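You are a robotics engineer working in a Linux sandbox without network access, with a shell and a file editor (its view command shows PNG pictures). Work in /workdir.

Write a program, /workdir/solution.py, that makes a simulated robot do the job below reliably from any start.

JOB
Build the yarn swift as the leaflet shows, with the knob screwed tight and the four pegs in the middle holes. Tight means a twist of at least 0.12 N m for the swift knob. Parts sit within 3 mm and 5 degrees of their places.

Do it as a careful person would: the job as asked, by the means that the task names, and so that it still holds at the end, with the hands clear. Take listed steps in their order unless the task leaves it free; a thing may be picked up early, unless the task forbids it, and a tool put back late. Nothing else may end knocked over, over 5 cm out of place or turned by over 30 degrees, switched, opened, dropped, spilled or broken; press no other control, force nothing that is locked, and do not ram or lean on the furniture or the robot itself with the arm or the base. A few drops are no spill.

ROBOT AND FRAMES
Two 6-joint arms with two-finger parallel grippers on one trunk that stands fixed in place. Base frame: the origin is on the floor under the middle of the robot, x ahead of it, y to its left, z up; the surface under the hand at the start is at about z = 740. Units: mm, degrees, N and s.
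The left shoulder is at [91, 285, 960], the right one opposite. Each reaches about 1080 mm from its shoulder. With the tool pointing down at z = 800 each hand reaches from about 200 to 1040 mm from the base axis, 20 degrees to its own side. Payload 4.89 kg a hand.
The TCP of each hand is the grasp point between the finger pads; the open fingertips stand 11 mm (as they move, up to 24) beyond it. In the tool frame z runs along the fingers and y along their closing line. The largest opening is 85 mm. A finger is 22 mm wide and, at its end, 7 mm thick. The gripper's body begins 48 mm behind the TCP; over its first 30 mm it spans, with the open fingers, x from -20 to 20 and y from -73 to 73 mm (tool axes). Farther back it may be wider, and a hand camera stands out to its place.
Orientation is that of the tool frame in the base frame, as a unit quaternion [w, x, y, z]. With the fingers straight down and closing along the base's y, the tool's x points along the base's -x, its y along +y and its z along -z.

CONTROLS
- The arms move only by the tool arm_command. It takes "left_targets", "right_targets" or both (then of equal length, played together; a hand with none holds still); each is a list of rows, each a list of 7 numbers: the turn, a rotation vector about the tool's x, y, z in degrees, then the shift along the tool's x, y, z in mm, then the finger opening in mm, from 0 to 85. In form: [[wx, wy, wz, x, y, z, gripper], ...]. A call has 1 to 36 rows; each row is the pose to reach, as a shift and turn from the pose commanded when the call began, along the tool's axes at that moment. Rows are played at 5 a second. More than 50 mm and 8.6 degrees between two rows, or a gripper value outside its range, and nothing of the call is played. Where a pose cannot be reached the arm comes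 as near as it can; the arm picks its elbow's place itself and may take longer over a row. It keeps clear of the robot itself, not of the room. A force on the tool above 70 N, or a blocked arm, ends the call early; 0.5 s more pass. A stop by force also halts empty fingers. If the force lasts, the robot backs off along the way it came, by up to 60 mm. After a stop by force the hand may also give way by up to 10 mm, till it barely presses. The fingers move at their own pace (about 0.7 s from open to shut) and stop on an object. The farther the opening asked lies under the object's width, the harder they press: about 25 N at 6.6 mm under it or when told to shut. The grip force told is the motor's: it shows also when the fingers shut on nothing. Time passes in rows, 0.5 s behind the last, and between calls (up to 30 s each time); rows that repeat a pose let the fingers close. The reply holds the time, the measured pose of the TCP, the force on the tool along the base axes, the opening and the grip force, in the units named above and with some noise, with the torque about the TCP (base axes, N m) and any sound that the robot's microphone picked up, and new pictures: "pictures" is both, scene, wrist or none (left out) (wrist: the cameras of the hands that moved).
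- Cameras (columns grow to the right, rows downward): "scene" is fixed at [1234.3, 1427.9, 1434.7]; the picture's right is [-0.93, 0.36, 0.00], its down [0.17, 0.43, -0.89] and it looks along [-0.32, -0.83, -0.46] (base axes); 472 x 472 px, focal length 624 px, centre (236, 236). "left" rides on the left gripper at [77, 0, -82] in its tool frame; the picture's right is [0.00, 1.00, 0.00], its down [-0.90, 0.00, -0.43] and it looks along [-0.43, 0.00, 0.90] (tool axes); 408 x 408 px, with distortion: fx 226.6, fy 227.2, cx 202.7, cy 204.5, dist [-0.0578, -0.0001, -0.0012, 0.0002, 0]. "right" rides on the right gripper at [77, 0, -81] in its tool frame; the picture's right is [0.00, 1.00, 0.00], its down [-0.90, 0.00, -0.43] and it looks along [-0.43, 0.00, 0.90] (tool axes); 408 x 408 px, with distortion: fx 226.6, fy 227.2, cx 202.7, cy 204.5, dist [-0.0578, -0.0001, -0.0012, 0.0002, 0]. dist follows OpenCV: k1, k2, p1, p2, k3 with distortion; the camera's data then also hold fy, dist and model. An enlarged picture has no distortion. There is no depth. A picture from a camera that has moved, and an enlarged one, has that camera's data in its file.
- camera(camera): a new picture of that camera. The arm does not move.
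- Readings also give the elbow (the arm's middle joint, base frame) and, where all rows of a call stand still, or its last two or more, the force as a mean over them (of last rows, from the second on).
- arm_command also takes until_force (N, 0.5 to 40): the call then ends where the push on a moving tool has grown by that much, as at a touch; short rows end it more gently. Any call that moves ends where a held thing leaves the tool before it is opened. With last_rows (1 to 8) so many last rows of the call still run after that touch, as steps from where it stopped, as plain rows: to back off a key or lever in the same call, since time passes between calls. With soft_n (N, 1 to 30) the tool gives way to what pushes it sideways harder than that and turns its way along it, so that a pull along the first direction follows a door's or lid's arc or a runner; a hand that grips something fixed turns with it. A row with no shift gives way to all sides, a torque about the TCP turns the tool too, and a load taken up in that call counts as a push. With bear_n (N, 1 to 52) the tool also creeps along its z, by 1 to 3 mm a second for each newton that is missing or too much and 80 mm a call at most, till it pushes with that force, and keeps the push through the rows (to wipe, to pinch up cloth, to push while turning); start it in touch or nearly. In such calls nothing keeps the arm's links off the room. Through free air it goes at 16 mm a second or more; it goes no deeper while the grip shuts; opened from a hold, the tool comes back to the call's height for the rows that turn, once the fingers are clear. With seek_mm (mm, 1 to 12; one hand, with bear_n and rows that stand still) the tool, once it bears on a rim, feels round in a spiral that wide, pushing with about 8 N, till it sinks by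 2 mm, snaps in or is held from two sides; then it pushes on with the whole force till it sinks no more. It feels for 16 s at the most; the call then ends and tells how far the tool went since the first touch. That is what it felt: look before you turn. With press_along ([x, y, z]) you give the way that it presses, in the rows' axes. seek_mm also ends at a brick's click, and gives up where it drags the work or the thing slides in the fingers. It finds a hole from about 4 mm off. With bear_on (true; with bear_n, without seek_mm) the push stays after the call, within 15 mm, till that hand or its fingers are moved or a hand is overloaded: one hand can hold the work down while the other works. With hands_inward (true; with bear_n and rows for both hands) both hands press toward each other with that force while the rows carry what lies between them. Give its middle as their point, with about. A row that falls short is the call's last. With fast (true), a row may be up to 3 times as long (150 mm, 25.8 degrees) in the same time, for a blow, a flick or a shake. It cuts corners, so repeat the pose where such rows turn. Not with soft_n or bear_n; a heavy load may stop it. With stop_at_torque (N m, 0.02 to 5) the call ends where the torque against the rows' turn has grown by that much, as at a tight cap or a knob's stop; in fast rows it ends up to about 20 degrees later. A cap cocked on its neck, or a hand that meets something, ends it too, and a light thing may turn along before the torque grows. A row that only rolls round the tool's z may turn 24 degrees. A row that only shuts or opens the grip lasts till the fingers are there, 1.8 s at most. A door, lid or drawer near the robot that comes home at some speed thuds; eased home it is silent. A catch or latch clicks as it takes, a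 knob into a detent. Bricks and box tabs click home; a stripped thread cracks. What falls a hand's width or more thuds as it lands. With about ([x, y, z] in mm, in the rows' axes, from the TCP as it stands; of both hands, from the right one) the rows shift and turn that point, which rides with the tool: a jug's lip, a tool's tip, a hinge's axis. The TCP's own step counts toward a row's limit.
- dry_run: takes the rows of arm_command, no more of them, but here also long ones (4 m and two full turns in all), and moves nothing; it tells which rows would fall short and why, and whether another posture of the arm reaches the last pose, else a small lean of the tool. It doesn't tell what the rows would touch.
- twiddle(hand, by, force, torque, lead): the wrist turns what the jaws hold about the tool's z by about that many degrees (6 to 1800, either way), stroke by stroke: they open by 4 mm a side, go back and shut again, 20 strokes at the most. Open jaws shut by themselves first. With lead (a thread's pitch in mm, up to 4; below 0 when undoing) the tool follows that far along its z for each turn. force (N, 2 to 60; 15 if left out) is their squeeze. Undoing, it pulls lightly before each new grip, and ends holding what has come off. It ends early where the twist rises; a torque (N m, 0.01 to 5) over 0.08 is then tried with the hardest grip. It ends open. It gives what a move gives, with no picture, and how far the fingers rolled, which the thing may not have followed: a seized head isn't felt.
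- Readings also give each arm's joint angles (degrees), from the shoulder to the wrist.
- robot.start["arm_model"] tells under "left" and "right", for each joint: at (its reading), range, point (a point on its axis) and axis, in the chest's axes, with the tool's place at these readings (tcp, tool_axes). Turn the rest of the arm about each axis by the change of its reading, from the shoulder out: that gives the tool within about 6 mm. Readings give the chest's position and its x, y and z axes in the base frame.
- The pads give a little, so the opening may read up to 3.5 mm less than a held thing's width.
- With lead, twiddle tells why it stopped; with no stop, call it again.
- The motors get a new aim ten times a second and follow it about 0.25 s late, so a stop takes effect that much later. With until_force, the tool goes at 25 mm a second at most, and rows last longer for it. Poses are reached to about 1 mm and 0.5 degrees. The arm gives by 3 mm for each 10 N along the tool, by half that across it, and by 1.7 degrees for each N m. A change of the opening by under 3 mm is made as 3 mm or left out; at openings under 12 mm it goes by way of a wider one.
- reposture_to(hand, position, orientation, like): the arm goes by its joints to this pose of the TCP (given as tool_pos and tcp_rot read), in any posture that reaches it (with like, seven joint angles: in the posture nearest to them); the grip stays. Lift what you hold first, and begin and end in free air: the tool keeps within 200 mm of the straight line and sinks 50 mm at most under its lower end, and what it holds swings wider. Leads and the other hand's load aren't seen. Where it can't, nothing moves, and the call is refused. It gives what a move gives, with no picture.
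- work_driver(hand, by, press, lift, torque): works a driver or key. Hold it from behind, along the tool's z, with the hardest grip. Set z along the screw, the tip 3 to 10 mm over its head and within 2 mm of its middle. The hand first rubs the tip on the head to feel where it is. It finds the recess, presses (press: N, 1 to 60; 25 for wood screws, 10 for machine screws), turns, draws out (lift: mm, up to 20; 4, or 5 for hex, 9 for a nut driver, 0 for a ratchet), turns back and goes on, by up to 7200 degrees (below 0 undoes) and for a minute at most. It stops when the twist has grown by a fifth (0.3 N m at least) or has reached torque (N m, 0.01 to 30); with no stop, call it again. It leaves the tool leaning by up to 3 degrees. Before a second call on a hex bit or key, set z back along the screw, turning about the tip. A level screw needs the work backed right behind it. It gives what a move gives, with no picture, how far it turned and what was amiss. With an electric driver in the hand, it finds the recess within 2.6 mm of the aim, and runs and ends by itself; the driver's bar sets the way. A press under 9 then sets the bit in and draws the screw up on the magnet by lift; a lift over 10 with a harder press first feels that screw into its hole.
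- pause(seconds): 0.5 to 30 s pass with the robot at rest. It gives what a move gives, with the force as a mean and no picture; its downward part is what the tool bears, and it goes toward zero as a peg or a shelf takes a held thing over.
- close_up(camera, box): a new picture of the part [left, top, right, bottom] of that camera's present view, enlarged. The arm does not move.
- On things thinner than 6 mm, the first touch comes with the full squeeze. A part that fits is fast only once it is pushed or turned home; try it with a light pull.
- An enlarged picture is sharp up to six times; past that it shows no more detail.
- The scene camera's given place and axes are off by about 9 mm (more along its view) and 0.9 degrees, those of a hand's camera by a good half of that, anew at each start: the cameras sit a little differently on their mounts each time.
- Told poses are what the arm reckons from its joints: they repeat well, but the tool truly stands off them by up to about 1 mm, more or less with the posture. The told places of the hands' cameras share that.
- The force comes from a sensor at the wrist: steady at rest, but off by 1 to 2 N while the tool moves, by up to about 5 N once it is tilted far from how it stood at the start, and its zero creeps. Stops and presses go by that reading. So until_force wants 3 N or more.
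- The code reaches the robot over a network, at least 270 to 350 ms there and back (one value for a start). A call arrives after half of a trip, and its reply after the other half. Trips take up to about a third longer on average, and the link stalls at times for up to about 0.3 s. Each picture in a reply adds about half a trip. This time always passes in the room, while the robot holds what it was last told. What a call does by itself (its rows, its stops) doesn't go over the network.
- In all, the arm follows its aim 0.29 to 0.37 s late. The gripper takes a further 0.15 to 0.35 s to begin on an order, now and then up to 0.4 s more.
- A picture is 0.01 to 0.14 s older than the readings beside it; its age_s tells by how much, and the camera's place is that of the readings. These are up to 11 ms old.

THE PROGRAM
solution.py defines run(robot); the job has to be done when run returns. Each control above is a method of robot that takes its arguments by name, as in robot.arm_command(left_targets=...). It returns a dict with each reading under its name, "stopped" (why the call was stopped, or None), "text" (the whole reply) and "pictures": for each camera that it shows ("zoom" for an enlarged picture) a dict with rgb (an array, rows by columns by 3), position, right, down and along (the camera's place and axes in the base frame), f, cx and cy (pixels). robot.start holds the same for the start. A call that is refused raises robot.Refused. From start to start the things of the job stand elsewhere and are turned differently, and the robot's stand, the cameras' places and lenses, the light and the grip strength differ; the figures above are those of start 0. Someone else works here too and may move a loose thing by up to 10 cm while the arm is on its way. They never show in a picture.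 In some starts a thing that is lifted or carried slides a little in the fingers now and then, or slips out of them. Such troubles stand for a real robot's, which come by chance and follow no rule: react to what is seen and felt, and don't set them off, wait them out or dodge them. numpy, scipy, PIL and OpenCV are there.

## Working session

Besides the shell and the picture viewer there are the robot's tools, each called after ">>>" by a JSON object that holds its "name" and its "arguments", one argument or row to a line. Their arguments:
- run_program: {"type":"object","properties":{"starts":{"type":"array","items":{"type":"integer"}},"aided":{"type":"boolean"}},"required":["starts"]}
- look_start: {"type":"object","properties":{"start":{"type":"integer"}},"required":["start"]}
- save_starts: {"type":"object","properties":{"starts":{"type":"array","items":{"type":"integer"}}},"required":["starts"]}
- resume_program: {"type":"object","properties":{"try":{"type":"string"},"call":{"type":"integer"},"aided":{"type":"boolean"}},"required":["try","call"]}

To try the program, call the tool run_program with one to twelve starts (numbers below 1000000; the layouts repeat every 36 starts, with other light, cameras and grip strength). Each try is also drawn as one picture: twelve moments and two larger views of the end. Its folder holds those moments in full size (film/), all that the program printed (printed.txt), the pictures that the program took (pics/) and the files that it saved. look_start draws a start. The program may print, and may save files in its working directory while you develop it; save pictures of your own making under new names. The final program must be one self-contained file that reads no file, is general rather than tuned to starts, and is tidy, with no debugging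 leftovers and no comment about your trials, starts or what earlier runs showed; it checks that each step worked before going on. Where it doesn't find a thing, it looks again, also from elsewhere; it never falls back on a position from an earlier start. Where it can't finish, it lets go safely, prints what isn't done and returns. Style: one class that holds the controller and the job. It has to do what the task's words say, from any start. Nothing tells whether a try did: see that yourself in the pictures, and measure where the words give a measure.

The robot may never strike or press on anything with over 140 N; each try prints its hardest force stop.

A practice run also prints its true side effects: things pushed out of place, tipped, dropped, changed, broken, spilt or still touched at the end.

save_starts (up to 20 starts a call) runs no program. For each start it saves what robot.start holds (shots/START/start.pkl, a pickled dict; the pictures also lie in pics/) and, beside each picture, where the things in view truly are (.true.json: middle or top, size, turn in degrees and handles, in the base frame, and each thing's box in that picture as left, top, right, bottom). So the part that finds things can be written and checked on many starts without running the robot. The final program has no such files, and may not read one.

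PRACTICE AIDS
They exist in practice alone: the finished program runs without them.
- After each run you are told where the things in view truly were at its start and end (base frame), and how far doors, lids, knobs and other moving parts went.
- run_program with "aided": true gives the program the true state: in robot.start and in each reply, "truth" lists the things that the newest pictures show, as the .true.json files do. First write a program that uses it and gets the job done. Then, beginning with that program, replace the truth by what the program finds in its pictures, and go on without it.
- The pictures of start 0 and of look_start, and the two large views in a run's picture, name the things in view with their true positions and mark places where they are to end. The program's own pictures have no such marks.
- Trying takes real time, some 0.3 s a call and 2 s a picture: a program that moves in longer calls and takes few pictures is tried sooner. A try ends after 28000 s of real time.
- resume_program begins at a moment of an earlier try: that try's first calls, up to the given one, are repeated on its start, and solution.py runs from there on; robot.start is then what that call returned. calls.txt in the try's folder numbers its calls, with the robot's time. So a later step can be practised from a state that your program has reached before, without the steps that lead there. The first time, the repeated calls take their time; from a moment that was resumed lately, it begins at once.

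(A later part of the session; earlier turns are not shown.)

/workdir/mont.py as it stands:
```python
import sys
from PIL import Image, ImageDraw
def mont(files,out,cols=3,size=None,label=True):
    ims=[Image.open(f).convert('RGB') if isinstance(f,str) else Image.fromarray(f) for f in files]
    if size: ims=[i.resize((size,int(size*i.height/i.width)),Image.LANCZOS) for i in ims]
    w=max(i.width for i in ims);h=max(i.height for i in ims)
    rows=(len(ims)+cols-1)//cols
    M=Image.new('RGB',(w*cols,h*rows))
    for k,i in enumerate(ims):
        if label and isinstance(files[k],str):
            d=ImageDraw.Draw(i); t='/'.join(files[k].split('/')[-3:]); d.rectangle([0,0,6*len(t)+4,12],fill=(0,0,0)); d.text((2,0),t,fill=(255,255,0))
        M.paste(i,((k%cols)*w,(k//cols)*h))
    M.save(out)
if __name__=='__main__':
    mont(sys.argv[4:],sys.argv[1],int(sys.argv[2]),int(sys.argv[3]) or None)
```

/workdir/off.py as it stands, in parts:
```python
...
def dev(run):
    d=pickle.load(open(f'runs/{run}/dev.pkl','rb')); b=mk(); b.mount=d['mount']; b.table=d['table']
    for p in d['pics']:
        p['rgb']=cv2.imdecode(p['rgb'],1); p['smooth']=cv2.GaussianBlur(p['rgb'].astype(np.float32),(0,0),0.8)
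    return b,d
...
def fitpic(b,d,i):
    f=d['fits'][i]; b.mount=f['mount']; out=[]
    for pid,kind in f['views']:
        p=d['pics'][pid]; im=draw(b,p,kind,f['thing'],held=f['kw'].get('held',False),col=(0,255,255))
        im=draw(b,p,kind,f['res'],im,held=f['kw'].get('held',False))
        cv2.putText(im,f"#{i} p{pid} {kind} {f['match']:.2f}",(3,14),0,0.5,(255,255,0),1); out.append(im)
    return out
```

>>> {"name": "run_program", "arguments": {
  "starts": [10,12,13,16,18,19]
}}

```text
start 10: the program ran to its end; ended at 779 s after 321 calls; force stops 0; side effects: none; picture: runs/026_start10/film.png
truly, at the start (base frame, mm): swift base middle [809.0, 308.0, 780.0], turned -120.0 degrees; nylon bush middle [552.0, 204.0, 767.0], turned -155.0 degrees; swift arm middle [1062.0, 546.0, 758.0], turned -64.0 degrees; swift arm middle [1001.0, 516.0, 758.0], turned -64.0 degrees; brass collar middle [492.0, 176.0, 764.0], turned -155.0 degrees; swift peg middle [588.0, 143.0, 810.0], turned -155.0 degrees; swift peg middle [565.0, 83.0, 810.0], turned -155.0 degrees; swift peg middle [504.0, 104.0, 810.0], turned -155.0 degrees; swift peg middle [482.0, 44.0, 810.0], turned -155.0 degrees; swift knob middle [438.0, 150.0, 771.0], turned -155.0 degrees; swift peg board middle [519.0, 128.0, 750.0], turned -155.0 degrees
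truly, at the end (base frame, mm): swift base middle [809.0, 308.0, 780.0], turned -127.0 degrees; swift arm middle [809.0, 308.0, 795.0], turned -68.0 degrees; swift arm middle [809.0, 308.0, 795.0], turned 22.0 degrees; brass collar middle [808.0, 308.0, 808.0], turned 159.0 degrees; swift peg middle [934.0, 359.0, 854.0], turned -168.0 degrees; swift peg middle [859.0, 183.0, 853.0], turned -154.0 degrees; swift peg middle [758.0, 433.0, 853.0], turned -154.0 degrees; swift peg middle [684.0, 258.0, 853.0], turned -151.0 degrees; swift knob middle [809.0, 308.0, 825.0], turned 84.0 degrees; swift peg board middle [519.0, 128.0, 750.0], turned -155.0 degrees
lower arm on the spindle: the upper arm has left the fingers
lower arm on the spindle: the arm was stopped: stopped in row 1 (left hand): the held thing left the tool; the commanded pose is now the measured one
The swift is built.

start 12: the program ran to its end; ended at 700 s after 307 calls; force stops 0; side effects: none; picture: runs/026_start12/film.png
truly, at the start (base frame, mm): swift base middle [821.0, 422.0, 780.0], turned -115.0 degrees; nylon bush middle [456.0, 314.0, 767.0], turned -121.0 degrees; swift arm middle [1014.0, 625.0, 758.0], turned -45.0 degrees; swift arm middle [966.0, 577.0, 758.0], turned -45.0 degrees; brass collar middle [422.0, 257.0, 764.0], turned -121.0 degrees; swift peg middle [520.0, 284.0, 810.0], turned -121.0 degrees; swift peg middle [535.0, 222.0, 810.0], turned -121.0 degrees; swift peg middle [472.0, 205.0, 810.0], turned -121.0 degrees; swift peg middle [487.0, 142.0, 810.0], turned -121.0 degrees; swift knob middle [391.0, 206.0, 771.0], turned -121.0 degrees; swift peg board middle [471.0, 233.0, 750.0], turned -121.0 degrees
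truly, at the end (base frame, mm): swift base middle [762.0, 480.0, 780.0], turned -114.0 degrees; nylon bush middle [762.0, 479.0, 779.0], turned -131.0 degrees; swift arm middle [762.0, 479.0, 795.0], turned -52.0 degrees; swift arm middle [762.0, 480.0, 795.0], turned -142.0 degrees; brass collar middle [762.0, 480.0, 808.0], turned -96.0 degrees; swift peg middle [869.0, 562.0, 854.0], turned -124.0 degrees; swift peg middle [845.0, 373.0, 853.0], turned -122.0 degrees; swift peg middle [679.0, 586.0, 853.0], turned -125.0 degrees; swift peg middle [656.0, 397.0, 854.0], turned -120.0 degrees; swift knob middle [762.0, 480.0, 825.0], turned -164.0 degrees; swift peg board middle [471.0, 233.0, 750.0], turned -121.0 degrees
finding the parts: the views of the base do not agree
peg 3 in a middle hole: the peg does not go into its hole
The swift is built.

start 13: the program ran to its end; ended at 639 s after 267 calls; force stops 0; side effects: none; picture: runs/026_start13/film.png
truly, at the start (base frame, mm): swift base middle [817.0, 294.0, 780.0], turned -142.0 degrees; nylon bush middle [566.0, 216.0, 767.0], turned -155.0 degrees; swift arm middle [1041.0, 549.0, 758.0], turned -51.0 degrees; swift arm middle [988.0, 506.0, 758.0], turned -51.0 degrees; brass collar middle [506.0, 188.0, 764.0], turned -155.0 degrees; swift peg middle [602.0, 156.0, 810.0], turned -155.0 degrees; swift peg middle [580.0, 96.0, 810.0], turned -155.0 degrees; swift peg middle [519.0, 117.0, 810.0], turned -155.0 degrees; swift peg middle [497.0, 56.0, 810.0], turned -155.0 degrees; swift knob middle [452.0, 162.0, 771.0], turned -155.0 degrees; swift peg board middle [533.0, 140.0, 750.0], turned -155.0 degrees
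truly, at the end (base frame, mm): swift base middle [817.0, 294.0, 780.0], turned -145.0 degrees; nylon bush middle [817.0, 294.0, 779.0], turned -157.0 degrees; swift arm middle [818.0, 294.0, 795.0], turned -51.0 degrees; swift arm middle [817.0, 294.0, 795.0], turned -142.0 degrees; brass collar middle [817.0, 294.0, 808.0], turned 174.0 degrees; swift peg middle [902.0, 188.0, 854.0], turned -154.0 degrees; swift peg middle [923.0, 377.0, 854.0], turned -152.0 degrees; swift peg middle [712.0, 210.0, 853.0], turned -153.0 degrees; swift peg middle [733.0, 399.0, 853.0], turned -153.0 degrees; swift knob middle [817.0, 294.0, 825.0], turned 116.0 degrees; swift peg board middle [533.0, 140.0, 750.0], turned -155.0 degrees
The swift is built.

start 16: the program ran to its end; ended at 737 s after 317 calls; force stops 0; side effects: none; picture: runs/026_start16/film.png
truly, at the start (base frame, mm): swift base middle [864.0, 282.0, 780.0], turned -115.0 degrees; nylon bush middle [604.0, 169.0, 767.0], turned -150.0 degrees; swift arm middle [1099.0, 526.0, 758.0], turned -52.0 degrees; swift arm middle [1046.0, 484.0, 758.0], turned -52.0 degrees; brass collar middle [547.0, 136.0, 764.0], turned -150.0 degrees; swift peg middle [646.0, 113.0, 810.0], turned -150.0 degrees; swift peg middle [628.0, 51.0, 810.0], turned -150.0 degrees; swift peg middle [566.0, 66.0, 810.0], turned -150.0 degrees; swift peg middle [549.0, 4.0, 810.0], turned -150.0 degrees; swift knob middle [495.0, 106.0, 771.0], turned -150.0 degrees; swift peg board middle [578.0, 91.0, 750.0], turned -150.0 degrees
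truly, at the end (base frame, mm): swift base middle [864.0, 282.0, 780.0], turned -116.0 degrees; nylon bush middle [865.0, 282.0, 779.0], turned -149.0 degrees; swift arm middle [864.0, 282.0, 795.0], turned -52.0 degrees; swift arm middle [864.0, 282.0, 795.0], turned 38.0 degrees; brass collar middle [864.0, 282.0, 808.0], turned 174.0 degrees; swift peg middle [948.0, 176.0, 854.0], turned 140.0 degrees; swift peg middle [970.0, 366.0, 854.0], turned 141.0 degrees; swift peg middle [758.0, 198.0, 853.0], turned -151.0 degrees; swift peg middle [780.0, 388.0, 853.0], turned -147.0 degrees; swift knob middle [864.0, 282.0, 825.0], turned 109.0 degrees; swift peg board middle [578.0, 91.0, 750.0], turned -150.0 degrees
The swift is built.

start 18: the program ran to its end; ended at 667 s after 266 calls; force stops 0; side effects: none; picture: runs/026_start18/film.png
truly, at the start (base frame, mm): swift base middle [847.0, 239.0, 780.0], turned -122.0 degrees; nylon bush middle [653.0, 141.0, 767.0], turned -167.0 degrees; swift arm middle [1089.0, 501.0, 758.0], turned -37.0 degrees; swift arm middle [1049.0, 447.0, 758.0], turned -37.0 degrees; brass collar middle [589.0, 126.0, 764.0], turned -167.0 degrees; swift peg middle [676.0, 75.0, 810.0], turned -167.0 degrees; swift peg middle [641.0, 20.0, 810.0], turned -167.0 degrees; swift peg middle [586.0, 54.0, 810.0], turned -167.0 degrees; swift peg middle [551.0, -1.0, 810.0], turned -167.0 degrees; swift knob middle [530.0, 113.0, 771.0], turned -167.0 degrees; swift peg board middle [605.0, 74.0, 750.0], turned -167.0 degrees
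truly, at the end (base frame, mm): swift base middle [847.0, 240.0, 780.0], turned -136.0 degrees; nylon bush middle [847.0, 240.0, 779.0], turned 174.0 degrees; swift arm middle [847.0, 240.0, 795.0], turned -43.0 degrees; swift arm middle [847.0, 240.0, 795.0], turned -133.0 degrees; brass collar middle [847.0, 240.0, 808.0], turned -149.0 degrees; swift peg middle [945.0, 147.0, 854.0], turned 124.0 degrees; swift peg middle [940.0, 338.0, 853.0], turned 165.0 degrees; swift peg middle [755.0, 142.0, 854.0], turned -167.0 degrees; swift peg middle [749.0, 333.0, 853.0], turned -167.0 degrees; swift knob middle [847.0, 240.0, 825.0], turned 27.0 degrees; swift peg board middle [605.0, 74.0, 750.0], turned -167.0 degrees
The swift is built.

start 19: the program ran to its end; ended at 1559 s after 649 calls; force stops 0; side effects: none; picture: runs/026_start19/film.png
truly, at the start (base frame, mm): swift base middle [884.0, 261.0, 780.0], turned -105.0 degrees; nylon bush middle [597.0, 142.0, 767.0], turned -137.0 degrees; swift arm middle [1067.0, 505.0, 758.0], turned -53.0 degrees; swift arm middle [1013.0, 464.0, 758.0], turned -53.0 degrees; brass collar middle [549.0, 97.0, 764.0], turned -137.0 degrees; swift peg middle [650.0, 96.0, 810.0], turned -137.0 degrees; swift peg middle [648.0, 32.0, 810.0], turned -137.0 degrees; swift peg middle [583.0, 33.0, 810.0], turned -137.0 degrees; swift peg middle [581.0, -31.0, 810.0], turned -137.0 degrees; swift knob middle [506.0, 56.0, 771.0], turned -137.0 degrees; swift peg board middle [590.0, 60.0, 750.0], turned -137.0 degrees
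truly, at the end (base frame, mm): swift base middle [884.0, 260.0, 780.0], turned -118.0 degrees; nylon bush middle [885.0, 260.0, 779.0], turned -155.0 degrees; swift arm middle [885.0, 261.0, 795.0], turned -29.0 degrees; swift arm middle [885.0, 260.0, 795.0], turned -119.0 degrees; brass collar middle [884.0, 260.0, 808.0], turned -165.0 degrees; swift peg middle [1003.0, 195.0, 853.0], turned 133.0 degrees; swift peg middle [950.0, 378.0, 853.0], turned -177.0 degrees; swift peg middle [819.0, 142.0, 854.0], turned -41.0 degrees; swift peg middle [767.0, 326.0, 853.0], turned -136.0 degrees; swift knob middle [884.0, 260.0, 825.0], turned -170.0 degrees; swift peg board middle [589.0, 60.0, 750.0], turned -137.0 degrees
lower arm on the spindle: the upper arm is no longer where it was
lower arm on the spindle: the upper arm is no longer where it was
lower arm on the spindle: the upper arm is no longer where it was
lower arm on the spindle: the lower arm is no longer where it was
lower arm on the spindle: the lower arm is no longer where it was
lower arm on the spindle: the lower arm is no longer where it was
lower arm on the spindle: the lower arm is no longer where it was
upper arm crosswise: the upper arm is no longer where it was
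upper arm crosswise: the upper arm has left the fingers
peg 3 in a middle hole: the peg has left the fingers
peg 3 in a middle hole: the fingers met something beside the peg
The swift is built.
```

```bash
cd /workdir; grep -h "take_arm \[\|site_cost" runs/026_start19/dev.txt | sed 's/  */ /g' | cut -c1-150; grep -h site_cost runs/026_start1[02368]/dev.txt | awk '{printf "%s ",$3}'; cat > t16.py <<'E'
from off import *
b,d=dev('026_start19')
ims=[]
for i,f in enumerate(d['fits']):
    if f['who']=='take_arm' and len(ims)<8: ims+=fitpic(b,d,i)
mont([ims[0],ims[3],ims[4]],'tmp/a.png',3)
E
python3 t16.py
```

```text
 59.7 site_cost 0.0 [884. 262. 739.]
 114.3 site_cost 0.0 [884. 262. 739.]
 136.5 fit#142 take_arm [(28, 'upper arm')] m0.72 n2 [1012.5 465.1 747.6] d [ 0.6 0.4 -0.3] [0. 0. 0.]
 162.5 site_cost 0.0 [883. 263. 739.]
 187.9 fit#151 take_arm [(36, 'upper arm')] m0.72 n2 [1012.8 465.1 747.6] d [ 0.5 0.2 -0.3] [0. 0. 0.]
 213.7 site_cost 0.0 [883. 262. 739.]
 239.1 fit#164 take_arm [(44, 'upper arm')] m0.68 n2 [1012.5 465.1 747.6] d [ 0.5 0. -0.3] [ 0. 0. -0.]
 265.4 site_cost 0.0 [884. 263. 739.]
 291.4 fit#177 take_arm [(52, 'upper arm')] m0.83 n4 [1012.6 465.1 747.7] d [ 0.4 0.1 -0.3] [ 0. 0. -0.]
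 298.9 cmd take<take<take_arm [985.3, 500.0, 774.2] [128. -0. 30.] g 46.4 F [0.8, 0.2, 1.7] {'until_force': 5} 
 328.7 fit#182 take_arm [(56, 'lower arm')] m0.83 n4 [1066.5 506.2 747.6] d [ 1.1 0. -0.3] [ 0. 0. -0.]
 335.8 cmd take<take<take_arm [1014.8, 573.6, 774.5] [128. 0. 30.] g 46.4 F [0.8, 0.0, 1.5] {'until_force': 5} 
 362.8 fit#187 take_arm [(60, 'lower arm')] m0.71 n2 [1030.1 505.6 747.6] d [ 0.6 0.1 -0.3] [0. 0. 0.]
 387.2 site_cost 0.0 [884. 262. 739.]
 408.7 fit#195 take_arm [(67, 'lower arm')] m0.71 n2 [1029.9 505.3 747.6] d [ 0.5 0. -0.3] [ 0. 0. -0.]
 434.9 site_cost 0.0 [884. 263. 739.]
 456.4 fit#203 take_arm [(74, 'lower arm')] m0.73 n2 [1030.2 505.5 747.6] d [ 0.7 0.2 -0.3] [ 0. 0. -0.]
 482.9 site_cost 0.0 [884. 262. 739.]
 505.2 fit#215 take_arm [(81, 'lower arm')] m0.72 n2 [1030.1 505.5 747.6] d [ 0.7 -0.1 -0.3] [0. 0. 0.]
 529.2 site_cost 0.0 [883. 263. 739.]
 550.6 fit#225 take_arm [(88, 'lower arm')] m0.73 n3 [1030.1 505.2 747.6] d [ 0.8 -0.1 -0.3] [0. 0. 0.]
 557.9 cmd take<take<take_arm [1003.2, 539.9, 775.3] [128. 0. 30.] g 46.4 F [0.4, 0.1, 1.6] {'until_force': 5} 
 595.6 fit#234 take_arm [(94, 'upper arm')] m0.75 n2 [949.4 416.1 738.6] d [ 0.5 0.2 -0.3] [0. 0. 0.]
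 643.5 fit#247 take_arm [(100, 'upper arm')] m0.77 n3 [949.4 416.1 738.7] d [ 0.5 0.1 -0.3] [0. 0. 0.]
 650.8 cmd take<take<take_arm [921.9, 450.9, 765.4] [128. -0. 30.] g 46.4 F [0.2, 0.0, 1.8] {'until_force': 5} 
 705.2 fit#258 take_arm [(106, 'upper arm')] m0.83 n3 [949.8 417.6 738.7] d [ 0.4 0.4 -0.3] [0. 0. 0.]
 712.5 cmd take<take<take_arm [922.3, 453.0, 765.8] [127. -0. 30.] g 46.4 F [0.2, 0.0, 1.9] {'until_force': 5} 
0.0 0.0 0.0 0.0 0.0 0.0 0.0 0.0 0.0 0.0 0.0 
```

View /workdir/tmp/a.png

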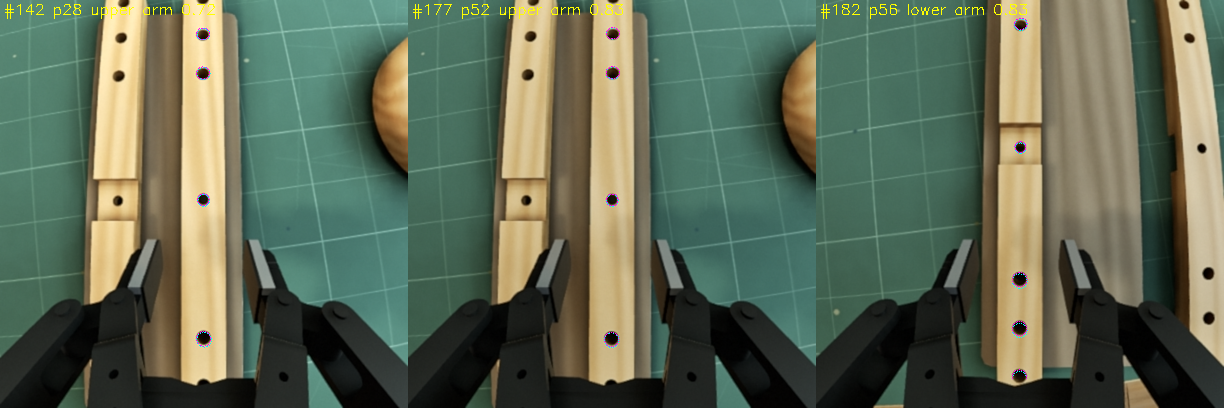

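```bash
cd /workdir && ls && cat mk.sh && cat src/a_head.py && cat src/b_sight.py
```

```text
__pycache__
ctx.sh
e1.py
e2.py
e3.py
e4.py
e5.py
e6.py
e7.py
ed.py
eng.py
exp.py
final.py
kin.py
lg.sh
lib0.py
lib1.py
mk.sh
mont.py
off.py
pics
runs
shots
solution.py
src
src_v1
start0
t1.py
t10.py
t11.py
t12.py
t13.py
t14.py
t15.py
t16.py
t17.py
t2.py
t3.py
t4.py
t5.py
t6.py
t7.py
t8.py
t9.py
tmp
v.py
vis0.py
#!/bin/bash
# mk.sh [final | 'python dict']
cd /workdir; cat src/a_head.py src/b_sight.py src/c_move.py src/d_job.py src/e_run.py > final.py
if [ "$1" = final ]; then cp final.py solution.py; else python3 - "${1:-dict()}" <<'P'
import sys,pickle
cfg=eval(sys.argv[1])
if 'resume' in cfg:
    run,t=cfg['resume']; d=pickle.load(open(f'runs/{run}/dev.pkl','rb')); s=min(d['snaps'],key=lambda s:abs(s['t']-t))
    print('snap',s['step'],s['again'],s['t'],[l for l in open(f'runs/{run}/calls.txt') if abs(float(l.split()[1])-s['t'])<0.06],s['call'])
    cfg['resume']=pickle.dumps(dict(step=s['step'],again=s['again'],state=s['state'],shoulder=d['shoulder'])).hex()
open('solution.py','w').write(open('final.py').read()+open('src/z_dev.py').read().replace('__CFG__',repr(cfg)))
P
fi
python3 -m py_compile solution.py && wc -l final.py
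"""Builds the yarn swift with the left hand and its camera. Units: mm, degrees, N."""
import itertools
from functools import partial
from types import SimpleNamespace as Record

import cv2
import numpy as np
from scipy import ndimage
from scipy.optimize import least_squares
from scipy.spatial.transform import Rotation

UP = np.array([0.0, 0.0, 1.0])


class SwiftBuilder:
    """Sight, motion and the steps of the leaflet.

    A thing is a record of its kind, place p and axes R. Its origin is the middle of its
    underside (of a peg: the middle of the ball). An attitude of the hand is (yaw, roll, lean);
    with a positive lean the fingers point toward the camera's side.
    """

    ARMS = ('lower arm', 'upper arm')
    HOLES = (-170, -135, -100, 100, 135, 170)
    BALL = [(9.5 * np.cos(a), 9.5 * np.sin(a)) for a in np.linspace(-1.5, 1.5, 17)]
    # Outlines: convex solids as lists of (radius, height), rims as (x, radius, height).
    SOLIDS = {
        'base': [[(74.6, 1.8), (76.15, 20.4), (74.6, 24.7)]],
        'spindle': [[(4, 71.6), (4, 77.4), (2.95, 80)]],
        'peg': [BALL, [(6.5, -7), (7.9, -105.5)], [(4.5, -105.5), (4.5, -119), (3, -121.5)]],
        'seated peg': [BALL, [(6.5, -7), (7.9, -105.5)]],
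    }
    RIMS = {
        'bush': [(0, 19.9, 13.8), (0, 4.25, 13.2)],
        'collar': [(0, 12.85, 8.6), (0, 4.25, 8)],
        'knob': [(0, 15, 20.5)],
        'arm': [(x, 5.2, 18) for x in HOLES],
        'lower arm': [(x, 5.2, 18) for x in HOLES] + [(0, 4.3, 9)],
        'upper arm': [(x, 5.2, 18) for x in HOLES] + [(0, 4.3, 18)],
    }
    # Length, width and height of each part, and where its underside belongs over the table.
    SIZE = {'base': (152, 152, 32), 'bush': (40, 40, 14), 'collar': (26, 26, 9),
            'knob': (32, 32, 22), 'lower arm': (380, 32, 18), 'upper arm': (380, 32, 18),
            'peg': (19, 19, 0), 'spindle': (8, 8, 80)}
    SEAT = {'bush': 32, 'lower arm': 46, 'upper arm': 46, 'collar': 64, 'knob': 73}
    SPINDLE = 80
    SHOULDER, TIP = 105.5, 121.5    # of a peg, under the middle of its ball
    SUPPORTS = (20, 0, 9, 32)       # peg board, table, arm board, base
    PITCH, TIGHT = 1.25, 0.2        # the knob's thread, and the twist to give it
    AWKWARD = 25                    # the cost from which on the base had better stand elsewhere
    TRIES = 8

    def __init__(self, robot):
        self.robot = robot
        self.reading = robot.start
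        self.shoulder = np.array(robot.start['chest position']) + robot.start['arm_model']['left']['point'][0]
        self.opening = 85.0
        self.mount = np.zeros(6)    # shift and turn of the camera against its told place
        self.table = 740.0
        self.base = None
        self.held = None            # the load, in the tool frame
        self.taken_at = None        # the pose of the hand where it took the load
        self.loose = {}             # parts that wait, where they were last seen
        self.pegs = []              # pegs that stand in their board
        self.built = {}             # parts on the spindle
        self.seated = {}            # pegs in the arms, by (arm, side)
        self.leaflet = np.zeros((0, 3))
        self.bumps = []             # where the fingertips met something unforeseen

    # ------------------------------------------------------------------ geometry

    @staticmethod
    def heading(yaw):
        return np.array([np.cos(np.radians(yaw)), np.sin(np.radians(yaw)), 0.0])

    @staticmethod
    def bearing(vector):
        return np.degrees(np.arctan2(vector[1], vector[0]))

    @staticmethod
    def turned(yaw):
        return Rotation.from_euler('z', yaw, degrees=True).as_matrix()

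    @staticmethod
    def axes(attitude):
        yaw, roll, lean = attitude
        return Rotation.from_euler('ZXY', [yaw, roll, lean + 180], degrees=True).as_matrix()

    @staticmethod
    def ring(radius, height, x=0.0, count=48):
        a = np.arange(count) * 2 * np.pi / count
        return np.stack([x + radius * np.cos(a), radius * np.sin(a), np.full(count, height)], 1)

    @staticmethod
    def corners(box):
        return np.array(list(itertools.product(*box)), float)

    @staticmethod
    def fingertip(gap):
        """How far the fingertips stand beyond the TCP at this opening."""
        return 57.15 * np.sqrt(1 - (gap / 114.3 - 0.1028) ** 2) - 32.85

    def thing(self, kind, p, R=np.eye(3)):
        return Record(kind=kind, p=np.array(p, float), R=R)

    def pointing(self, kind, p, down):
        """A thing whose axis, from its top to its underside, runs along down."""
        tilt = np.degrees(np.arctan2(np.hypot(*down[:2]), -down[2]))
        return self.thing(kind, p, Rotation.from_euler('ZY', [self.bearing(down), -tilt], degrees=True).as_matrix())

    @staticmethod
    def apart(thing, other):
        return np.linalg.norm((thing.p - other.p)[:2])

    @staticmethod
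    def tilt(thing):
        return np.degrees(np.arccos(np.clip(thing.R[2, 2], -1, 1)))

    def box(self, kind):
        length, width, height = self.SIZE[kind]
        heights = (-self.TIP, 9.5) if kind == 'peg' else (0, height)
        return (-length / 2, length / 2), (-width / 2, width / 2), heights

    def in_hand(self):
        """The held thing in the base frame."""
        p, R = self.pose()
        return self.thing(self.held.kind, p + R @ self.held.p, R @ self.held.R)

    def note_in_hand(self, thing):
        p, R = self.pose()
        self.held = self.thing(thing.kind, R.T @ (thing.p - p), R.T @ thing.R)

    # ------------------------------------------------------------------ pictures

    def look(self):
        return self.prepared(self.robot.camera(camera='left')['pictures']['left'])

    def enlarge(self, pic, point, radius):
        """A close-up of the ball of this radius round a point of the present view."""
        size = len(pic['rgb'])
        half = float(np.clip(radius * self.scale(pic, point), 34, 130))
        u, v = np.clip(self.project(pic, point), half, size - half)
        box = [int(round(edge)) for edge in (u - half, v - half, u + half, v + half)]
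        return self.prepared(self.robot.close_up(camera='left', box=box)['pictures']['zoom'])

    def prepared(self, pic):
        """The picture with what belongs to it: camera axes, hand pose, opening and load."""
        u, _, vt = np.linalg.svd(np.array([pic['right'], pic['down'], pic['along']], float))
        return dict(pic, axes=u @ vt, pose=self.pose(), gap=self.gap(),
                    load=self.in_hand() if self.held else None,
                    smooth=cv2.GaussianBlur(pic['rgb'].astype(np.float32), (0, 0), 0.8))

    def camera(self, pic, mount=None):
        """True place and axes of the camera, given the shift and turn it has on its mount."""
        mount = self.mount if mount is None else mount
        turn = Rotation.from_rotvec(mount[3:], degrees=True).as_matrix()
        return pic['position'] + pic['axes'].T @ mount[:3], turn @ pic['axes']

    def project(self, pic, points, mount=None):
        eye, axes = self.camera(pic, mount)
        v = (points - eye) @ axes.T
        depth = np.maximum(v[..., 2], 1)
        x, y = np.clip(v[..., 0] / depth, -2, 2), np.clip(v[..., 1] / depth, -2, 2)
        if 'dist' in pic:
            k1, k2, p1, p2, k3 = pic['dist']
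            r = x * x + y * y
            near = np.minimum(r, 2.5)
            k = 1 + near * (k1 + near * (k2 + near * k3))
            x, y = (x * k + 2 * p1 * x * y + p2 * (r + 2 * x * x),
                    y * k + 2 * p2 * x * y + p1 * (r + 2 * y * y))
        return np.stack([pic['cx'] + pic['f'] * x, pic['cy'] + pic.get('fy', pic['f']) * y], -1) - 0.5

    def scale(self, pic, point):
        """Pixels to the millimetre at a point."""
        eye, axes = self.camera(pic)
        return pic['f'] / max((point - eye) @ axes[2], 40)

    def at_height(self, pic, point, z):
        """The point at height z that the picture shows in the same place."""
        eye = self.camera(pic)[0]
        return eye + (point - eye) * (z - eye[2]) / (point[..., 2:] - eye[2])

    def unhidden(self, pic, with_load=True):
        """Mask of the pixels that neither the hand nor its load covers."""
        p, R = pic['pose']
        half, tip = pic['gap'] / 2, self.fingertip(pic['gap'])
        finger = self.corners([(-11.5, 11.5), (half, half + 14), (tip - 39, tip + 0.5)])
        links = np.vstack([self.corners([(-14, 19), (half + 3, half + 24), (tip - 39, tip - 42)]),
                           self.corners([(-14, 20), (max(half - 20, 6), half + 36), (-52, -60)])])
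        palm = self.corners([(-15, 15), (0, 45), (-52, -60)])
        clouds = [p + (c * [1, side, 1]) @ R.T for c in (finger, links, palm) for side in (1, -1)]
        if with_load and pic['load']:
            load = pic['load']
            cloud = self.corners(self.box(load.kind))
            clouds.append(load.p + np.vstack([cloud * [k, 1, 1] for k in (1, 0.6, 0.3)]) @ load.R.T)
        mask = np.ones(pic['rgb'].shape[:2], np.uint8)
        for cloud in clouds + pic.get('covers', []):
            cv2.fillConvexPoly(mask, cv2.convexHull(self.project(pic, cloud).round().astype(np.int32)), 0)
        return cv2.erode(mask, np.ones((5, 5), np.uint8), borderValue=0)

    @staticmethod
    def sample(image, uv):
        uv = uv.astype(np.float32)
        return cv2.remap(image, uv[..., 0], uv[..., 1], cv2.INTER_LINEAR)

    def plan_view(self, pic, z, pitch):
        """The picture laid on a level plane: grid points, their colours, and which are seen."""
        eye, axes = self.camera(pic)
        middle = eye + axes[2] * (z - eye[2]) / axes[2][2]
        steps = np.arange(-1.1 * (eye[2] - z), 1.1 * (eye[2] - z), pitch)
        grid = middle + np.stack(np.meshgrid(steps, steps, [0.0]), -1)[:, :, 0]
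        uv = self.project(pic, grid)
        return grid, self.sample(pic['smooth'], uv), self.sample(self.unhidden(pic), uv) > 0

    # ------------------------------------------------------------------ fitting outlines

    def outline(self, pic, kind, p, R, mount=None, held=False):
        """The visible outline, piece by piece, as (points in the thing's frame, pixels, normals)."""
        loops, hulls = [], []
        for solid in self.SOLIDS.get(kind, ()):
            cloud = np.vstack([self.ring(r, z, count=120 if r > 30 else 40) for r, z in solid])
            uv = self.project(pic, p + cloud @ R.T, mount).astype(np.float32)
            order = cv2.convexHull(uv, returnPoints=False)[:, 0]
            hulls.append(uv[order])
            order = np.r_[order, order[0]]
            way = np.r_[0, np.cumsum(np.linalg.norm(np.diff(uv[order], axis=0), axis=1))]
            at = np.linspace(0, way[-1], int(np.clip(way[-1] / 2, 24, 110)), endpoint=False)
            loops.append(np.stack([np.interp(at, way, column) for column in cloud[order].T], 1))
        loops += [self.ring(r, z, x, 72 if r > 10 else 24) for x, r, z in self.RIMS.get(kind, ())]
        mask, pieces = self.unhidden(pic, not held), []
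        for index, points in enumerate(loops):
            uv = self.project(pic, p + points @ R.T, mount)
            along = np.roll(uv, -1, 0) - np.roll(uv, 1, 0)
            normal = along[:, ::-1] * [1, -1] / (np.linalg.norm(along, axis=1)[:, None] + 1e-9)
            keep = self.sample(mask, uv[None])[0] > 0
            for other, hull in enumerate(hulls):
                if other != index:
                    keep &= [cv2.pointPolygonTest(hull, tuple(map(float, q)), True) < -1 for q in uv]
            if keep.sum() >= 8:
                pieces.append((points[keep], uv[keep], normal[keep]))
        if pieces and 'arm' not in kind:
            pieces = [tuple(np.vstack(part) for part in zip(*pieces))]
        return pieces

    @staticmethod
    def edge_image(pic, kind):
        """Bare steel mirrors its surroundings, so it is told by hue more than by brightness."""
        image = pic['smooth']
        return image - 0.7 * image.mean(2, keepdims=True) if kind == 'spindle' else image

    @staticmethod
    def best_shift(image, uv, normal, reach):
        """The whole-pixel shift that lays an outline best on the picture's edges."""
        pad = ((reach + 1, reach + 1), (reach + 1, reach + 1), (0, 0))
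        gy, gx = (np.pad(g, pad) for g in np.gradient(cv2.GaussianBlur(image, (0, 0), 1), axis=(0, 1)))
        score = 0
        for (u, v), (nu, nv) in zip(uv.round().astype(int) + 1, normal):
            window = np.s_[v:v + 2 * reach + 1, u:u + 2 * reach + 1]
            across = np.linalg.norm(gx[window] * nu + gy[window] * nv, axis=2)
            along = np.linalg.norm(gy[window] * nu - gx[window] * nv, axis=2)
            edge = np.maximum(across - along, 0)
            score = score + edge / (edge + 8)
        row, column = np.unravel_index(np.argmax(score), score.shape)
        return np.array([column, row]) - reach

    def edges(self, image, uv, normal, reach):
        """For each outline point: how far along its normal the edge lies, and whether there is one."""
        steps = np.arange(-reach - 1, reach + 1.01, 0.5)
        line = uv[:, None] + steps[None, :, None] * normal[:, None]
        aside = (normal[:, ::-1] * [1, -1])[:, None]
        left, middle, right = (self.sample(image, line + k * aside) for k in (-1, 0, 1))
        profile = (left + middle + right) / 3
        slope = np.linalg.norm(profile[:, 2:] - profile[:, :-2], axis=2)
        peak = np.zeros(slope.shape, bool)
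        peak[:, 1:-1] = (slope[:, 1:-1] >= slope[:, :-2]) & (slope[:, 1:-1] >= slope[:, 2:])
        steps, rows = steps[1:-1], np.arange(len(uv))
        best = np.argmax(slope * peak * np.exp(-0.5 * (steps / reach) ** 2), 1).clip(1, len(steps) - 2)
        a, b, c = (slope[rows, best + k] for k in (-1, 0, 1))
        slant = np.linalg.norm(left - right, axis=2)[rows, best + 1] / 2
< truncated lines 342-353 >
....array([6, 6, 6, 0.7, 0.7, 0.7]) * calibrate]
        free = np.flatnonzero(spread)

        def state(x):
            change = np.zeros(12)
            change[free] = x * spread[free]
            turn = Rotation.from_rotvec(change[3:6], degrees=True).as_matrix()
            return thing.p + thing.R @ change[:3], thing.R @ turn, self.mount + change[6:]

        def misfit(x, targets):
            p, R, mount = state(x)
            gaps = [((self.project(pic, p + points @ R.T, mount) - goal) * normal).sum(1)
                    for pic, points, goal, normal in targets]
            return np.concatenate([g / np.sqrt(1 + abs(g) / 0.6) for g in gaps] + [x])

        def pieces(x):
            for view, (pic, kind) in enumerate(views):
                for piece in self.outline(pic, kind, *state(x), held):
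                    yield (view, pic, self.edge_image(pic, kind), self.scale(pic, thing.p), *piece)

        x = np.zeros(len(free))
        for stage in range(0 if slack else 1, 5):
            targets = []
            for _, pic, image, scale, points, uv, normal in pieces(x):
                if stage == 0:
                    shift = self.best_shift(image, uv, normal, int(min(slack * scale, 110)) + 1)
                    targets.append((pic, points, uv + shift, normal))
                    continue
                reach = max(2.0, min(scale * (1.6, 1.0, 0.7, 0.5)[stage - 1], 10))
                offset, found = self.edges(image, uv, normal, reach)
                targets.append((pic, points[found], (uv + offset[:, None] * normal)[found], normal[found]))
            if len(free):
                x = least_squares(misfit, x, args=(targets,), max_nfev=15).x
        hits, good, length = [[] for _ in views], 0, 0
        for view, _, image, scale, _, uv, normal in pieces(x):
            near = max(0.8, scale * (0.8 if thing.kind == 'knob' else 0.35))
            offset, found = self.edges(image, uv, normal, 2 * near + 0.5)
            if thing.kind in ('peg', 'arm', *self.ARMS) and found.any():
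                offset -= np.clip(np.median(offset[found]), -1.2, 1.2)    # blur makes dark things look smaller
            hit = found & (abs(offset) < near)
            hits[view] += list(hit)
            good += hit.mean() > 0.55
            length += np.linalg.norm(np.diff(uv, axis=0), axis=1).clip(0, 9)[hit[1:]].sum() / scale
        p, R, mount = state(x)
        match = min(np.mean(hit) if len(hit) >= 16 else 0 for hit in hits)
        return Record(kind=thing.kind, p=p, R=R, mount=mount, match=match, pieces=good, worth=match * length)

    # ------------------------------------------------------------------ finding things

    @staticmethod
    def disc_means(image, pitch, inner, outer, sectors=1):
        """Means of the image over the sectors of a ring round each pixel."""
        steps = np.arange(-int(outer / pitch) - 1, int(outer / pitch) + 2) * pitch
        x, y = np.meshgrid(steps, steps)
        inside = (np.hypot(x, y) >= inner) & (np.hypot(x, y) <= outer)
        sector = (np.arctan2(y, x) / (2 * np.pi) * sectors + 0.5) % sectors // 1
        kernels = [(inside & (sector == k)).astype(np.float32) for k in range(sectors)]
        return np.array([cv2.filter2D(image, -1, kernel / kernel.sum()) for kernel in kernels])

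    @staticmethod
    def peaks(score, grid, apart, floor, count):
        rows, columns = np.nonzero((score == ndimage.maximum_filter(score, apart)) & (score > floor))
        order = np.argsort(-score[rows, columns])[:count]
        return grid[rows[order], columns[order]]

    def round_spots(self, pic, kind, z, count):
        """Middles of the likeliest round patches of this part's size and colour at height z."""
        radius = self.SIZE[kind][0] / 2
        pitch = radius / 7
        grid, colour, seen = self.plan_view(pic, z, pitch)
        colour = np.sqrt(colour + 10)
        inside = self.disc_means(colour, pitch, 0.55 * radius, 0.9 * radius, 8)
        around = self.disc_means(colour, pitch, 1.12 * radius, 1.45 * radius, 8)
        r, g, b = np.moveaxis(inside ** 2, 3, 0)
        if kind == 'knob':
            likely = (g > 1.2 * r) & (b > 1.2 * r) & (b > 80)
        else:
            likely = (r > 0.88 * g) & (r > 100)
        score = np.sort(np.linalg.norm(around - inside, axis=3) * likely, 0)[2:5].mean(0)
        score -= 0.7 * np.linalg.norm(inside.std(0), axis=2) + (likely.sum(0) < 7) * 9
        if kind in ('bush', 'collar'):
            bore = inside.mean(0) - self.disc_means(colour, pitch, 0, 3.5)[0]
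            score += np.minimum(bore.mean(2), 3) * (score > 0)
        score *= self.disc_means(seen.astype(np.float32), pitch, 0, 1.3 * radius)[0] > 0.85
        return self.peaks(score, grid, 9, 0.5, count)

    def spot_base(self, pic):
        for spot in self.round_spots(pic, 'base', self.table + 28, 3):
            base = self.fit([(pic, 'base')], self.thing('base', spot - 28 * UP), (20, 20, 8, 0, 0, 0), 15)
            if base.match > 0.55 and abs(base.p[2] - self.table) < 22:
                return self.thing('base', self.at_height(pic, base.p + 25 * UP, self.table + 25) - 25 * UP)
        return None

    def spot_discs(self, pic, kind):
        """Bushes, collars or knobs that the picture seems to show, the likeliest first."""
        height, found = self.SIZE[kind][2], []
        for spot in self.round_spots(pic, kind, self.table + 12 + height, 4):
            disc = self.fit([(pic, kind)], self.thing(kind, spot - height * UP), (8, 8, 10, 0, 0, 0), 6)
            if disc.match > 0.6 and -20 < disc.p[2] - self.table < 85:
                found.append(disc)
        return found

    def peg_spots(self, pic, z, downs, on_table=None):
        """Likely pegs with their balls at height z, as (ball, way from the ball to the tip)."""
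        grid, _, seen = self.plan_view(pic, z + 55 * downs[0][2], 2.5)
        r, g, b = np.moveaxis(pic['smooth'], 2, 0)
        brown = ((r / (g + 1) - 1.06) / 0.17).clip(0, 1) * (r > 1.2 * b) * self.unhidden(pic)
        colour = np.sqrt(pic['smooth'] + 10)
        stations = [(depth, 6.1 + depth / 68, a) for depth in (22, 38, 54, 70, 86, 100) for a in (90, 270)]
        stations += [(0, 9.5, a) for a in range(60, 301, 40)] + [(self.SHOULDER, 6, a) for a in (-30, 30)]
        depth, radius, angle = np.array(stations).T
        maybe = seen & (self.sample(cv2.blur(brown, (5, 5)), self.project(pic, grid)) > 0.4)
        if on_table:
            maybe &= on_table(self.at_height(pic, grid, self.table)) > 9
        cells = np.flatnonzero(maybe)[:30000]
        score, way = np.zeros(seen.size), np.zeros(seen.size, int)
        for index, down in enumerate(downs if len(cells) else ()):
            balls = grid.reshape(-1, 1, 3)[cells] - 55 * down
            likely = (self.sample(brown, self.project(pic, balls + np.outer([0, 28, 78, 98], down))) > 0.3).sum(1) > 2
            if not likely.any():
                continue
            balls = balls[likely]
            ray = balls - self.camera(pic)[0]
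            side = np.cross(down, ray) + 1e-9
            onward = np.cross(ray, side)
            side, onward = (v / np.linalg.norm(v, axis=2, keepdims=True) for v in (side, onward))
            out = np.cos(np.radians(angle))[:, None] * onward + np.sin(np.radians(angle))[:, None] * side
            inner, outer = (self.project(pic, balls + depth[:, None] * down + (radius + k)[:, None] * out)
                            for k in (-2.5, 3))
            step = np.linalg.norm(self.sample(colour, inner) - self.sample(colour, outer), axis=2)
            value = np.zeros(seen.size)
            value[cells[likely]] = (self.sample(brown, inner) * step / (step + 2)).mean(1)
            way[value > score] = index
            score = np.maximum(score, value)
        spots = self.peaks(score.reshape(seen.shape), np.dstack([grid, way.reshape(seen.shape)]), 11, 0.3, 8)
        return [(spot[:3] - 55 * downs[int(spot[3])], downs[int(spot[3])]) for spot in spots]

    def spot_pegs(self, pic):
        """The pegs that stand in their board."""
        found = []
        for ball, _ in self.peg_spots(pic, self.table + 20 + self.SHOULDER, [-UP]):
            peg = self.fit([(pic, 'seated peg')], self.thing('peg', ball), (6, 6, 1, 0.5, 0.5, 0), 4)
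            if peg.match > 0.72 and all(self.apart(peg, other) > 25 for other in found):
                found.append(peg)
        return found

    def past(self, pic, things):
        """The picture without the parts of it that these things take up."""
        return dict(pic, covers=[self.cloud(thing) for thing in things])

    def past_known_things(self, pic):
        arms = [self.built[kind] for kind in self.ARMS if kind in self.built]
        return self.past(pic, [*arms, *self.pegs, *self.seated.values()])

    def fit_fallen_peg(self, pics, peg, heights=(0,)):
        """The best fit near this peg, taken either way round and at these heights along the line of sight."""
        fits = []
        for height, way in itertools.product(heights, (1, -1)):
            middle = peg.p - 55 * peg.R[:, 2]
            middle = self.at_height(pics[0], middle, middle[2] + height)
            guess = self.pointing('peg', middle + 55 * way * peg.R[:, 2], -way * peg.R[:, 2])
            fits.append(self.fit([(pic, 'peg') for pic in pics], guess, (8, 8, 8, 6, 6, 0), 8))
        best = max(fits, key=lambda fit: fit.worth)
        best.R = self.pointing('peg', best.p, -best.R[:, 2]).R
        return best

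    def spot_fallen_pegs(self, pic):
        """Pegs that lie or lean somewhere on the table, the likeliest first."""
        ground, pic, found = self.ground(pic), self.past_known_things(pic), []
        on_table = self.depth_in(ground, ground.bare | ground.covered)
        for height, slope in ((9.5, 0), (30, 0), (73, 0), (60, -0.5), (9.5, 0.5), (110, -1.3)):
            downs = [(self.heading(way) + slope * UP) / np.hypot(1, slope) for way in range(0, 360, 6)]
            for ball, down in self.peg_spots(pic, self.table + height, downs, on_table)[:2]:
                peg = self.fit_fallen_peg([pic], self.pointing('peg', ball, down))
                if peg.match > 0.6 and peg.worth > 90 and -15 < peg.p[2] - self.table < 200:
                    found.append(peg)
        return sorted(found, key=lambda peg: -peg.worth)

    def arm_guesses(self, pic, z):
        """Where an arm's two middle holes may be, going by the rows of three holes near height z."""
        grid, colour, seen = self.plan_view(pic, z, 1.5)
        red = np.sqrt(colour[..., 0] + 10)
        depth = np.sort(self.disc_means(red, 1.5, 7.5, 12, 8), 0)[1] - self.disc_means(red, 1.5, 0, 3.5)[0]
        holes, eye = self.peaks(depth * seen, grid, 9, 1.0, 60), self.camera(pic)[0]
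        rows = [((first + last) / 2, (last - first) / 70) for first, last in itertools.combinations(holes, 2)
                if 52 < np.linalg.norm(last - first) < 92
                and np.linalg.norm(holes - (first + last) / 2, axis=1).min() < 3]
        for (middle, way), side in itertools.product(rows, (1, -1)):
            apart = np.linalg.norm(middle + np.outer([235, 270, 305], side * way)[:, None] - holes, axis=2)
            index, hole = np.unravel_index(apart.argmin(), apart.shape)
            if apart.min() < 13:
                way = (holes[hole] - middle) / (235 + 35 * index)
                yield [eye + (end - eye) / np.linalg.norm(way) for end in (middle, middle + 270 * way)]
        pairs = [pair for pair in itertools.combinations(rows, 2) if np.linalg.norm(pair[1][0] - pair[0][0]) > 150]
        for pair, slope in itertools.product(pairs, (0, -0.15, 0.15, -0.3, 0.3)):
            line = self.heading(self.bearing(pair[1][0] - pair[0][0]))
            if all(np.linalg.norm(np.cross(way, line)) < 0.1 for _, way in pair):
                along = line * np.sqrt(1 - slope ** 2) + slope * UP
                ends = [eye + (middle - eye) * abs(along @ line - slope * ((middle - eye) @ line) / (z - eye[2]))
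                        / np.linalg.norm(way) for middle, way in pair]
                if np.linalg.norm(ends[1] - ends[0] - 270 * along) < 40:
                    yield ends

    def spot_arms(self, pic, z):
        """The arms whose undersides are near height z."""
        found = []
        for first, last in self.arm_guesses(pic, z + 18):
            way = (last - first) / np.linalg.norm(last - first)
            R = Rotation.from_euler('ZY', [np.arctan2(way[1], way[0]), -np.arcsin(way[2])]).as_matrix()
            guess = self.thing('arm', (first + last) / 2 - 18 * R[:, 2], R)
            if any(abs(arm.R[:, 0] @ way) > 0.9 and self.apart(arm, guess) < 25 for arm in found):
                continue
            for pitch in (0, 5) if way[2] == 0 else (5,):
                arm = self.fit([(pic, 'arm')], guess, (5, 5, 8, 0, pitch, 3), 3)
                if arm.pieces >= 4 and arm.match > 0.7:
                    found.append(arm)
                    break
        return found

    def notch_side(self, pic, arm):
        """Which arm it is: the one with its notch up shows two steps across its top."""
        close = self.enlarge(pic, arm.p + 18 * UP, 45)
        across = np.linspace(-11, 11, 12)
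        along = np.arange(-26, 26.1, 0.5)
        top = np.stack(np.meshgrid(along, across, [18.0]), -1)[:, :, 0]
        profile = self.sample(close['smooth'], self.project(close, arm.p + top @ arm.R.T))
        step = np.linalg.norm(np.median(profile[:, 3:] - profile[:, :-3], 0), axis=1)
        at = (along[3:] + along[:-3]) / 2
        steps = [step[abs(at - side * 16.25) < 2].max() for side in (1, -1)]
        return 'lower arm' if min(steps) > 6 and max(steps) > 20 else 'upper arm'

    def ground(self, pic):
        """Grid points on the table's plane, with masks: bare mat, covered by something, and pale."""
        grid, colour, seen = self.plan_view(pic, self.table, 3)
        green = (colour[..., 1] > 1.07 * colour[..., 0] + 3) & seen
        green = ndimage.binary_opening(green, iterations=2)
        green = ndimage.binary_closing(green, iterations=3) & seen
        labels, count = ndimage.label(green)
        sizes = ndimage.sum(green, labels, range(count + 1))
        green &= sizes[labels] > 500
        table = np.zeros(green.shape, np.uint8)
        if green.any():
            cv2.fillConvexPoly(table, cv2.convexHull(cv2.findNonZero(green.astype(np.uint8))), 1)
        inner = ndimage.binary_erosion(table, iterations=3)
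        pale = (colour.min(2) > 0.82 * colour.max(2)) & (colour.min(2) > 130) & seen & ~green
        return Record(grid=grid, bare=green, covered=inner & seen & ~green, pale=pale)

    @staticmethod
    def depth_in(ground, mask):
        """A function that tells how far points lie inside a mask of the ground."""
        depth = 3 * ndimage.distance_transform_edt(mask)

        def at(points):
            cells = ((points - ground.grid[0, 0]) / 3).round().astype(int).clip(0, len(depth) - 1)
            return depth[cells[..., 1], cells[..., 0]]
        return at
```

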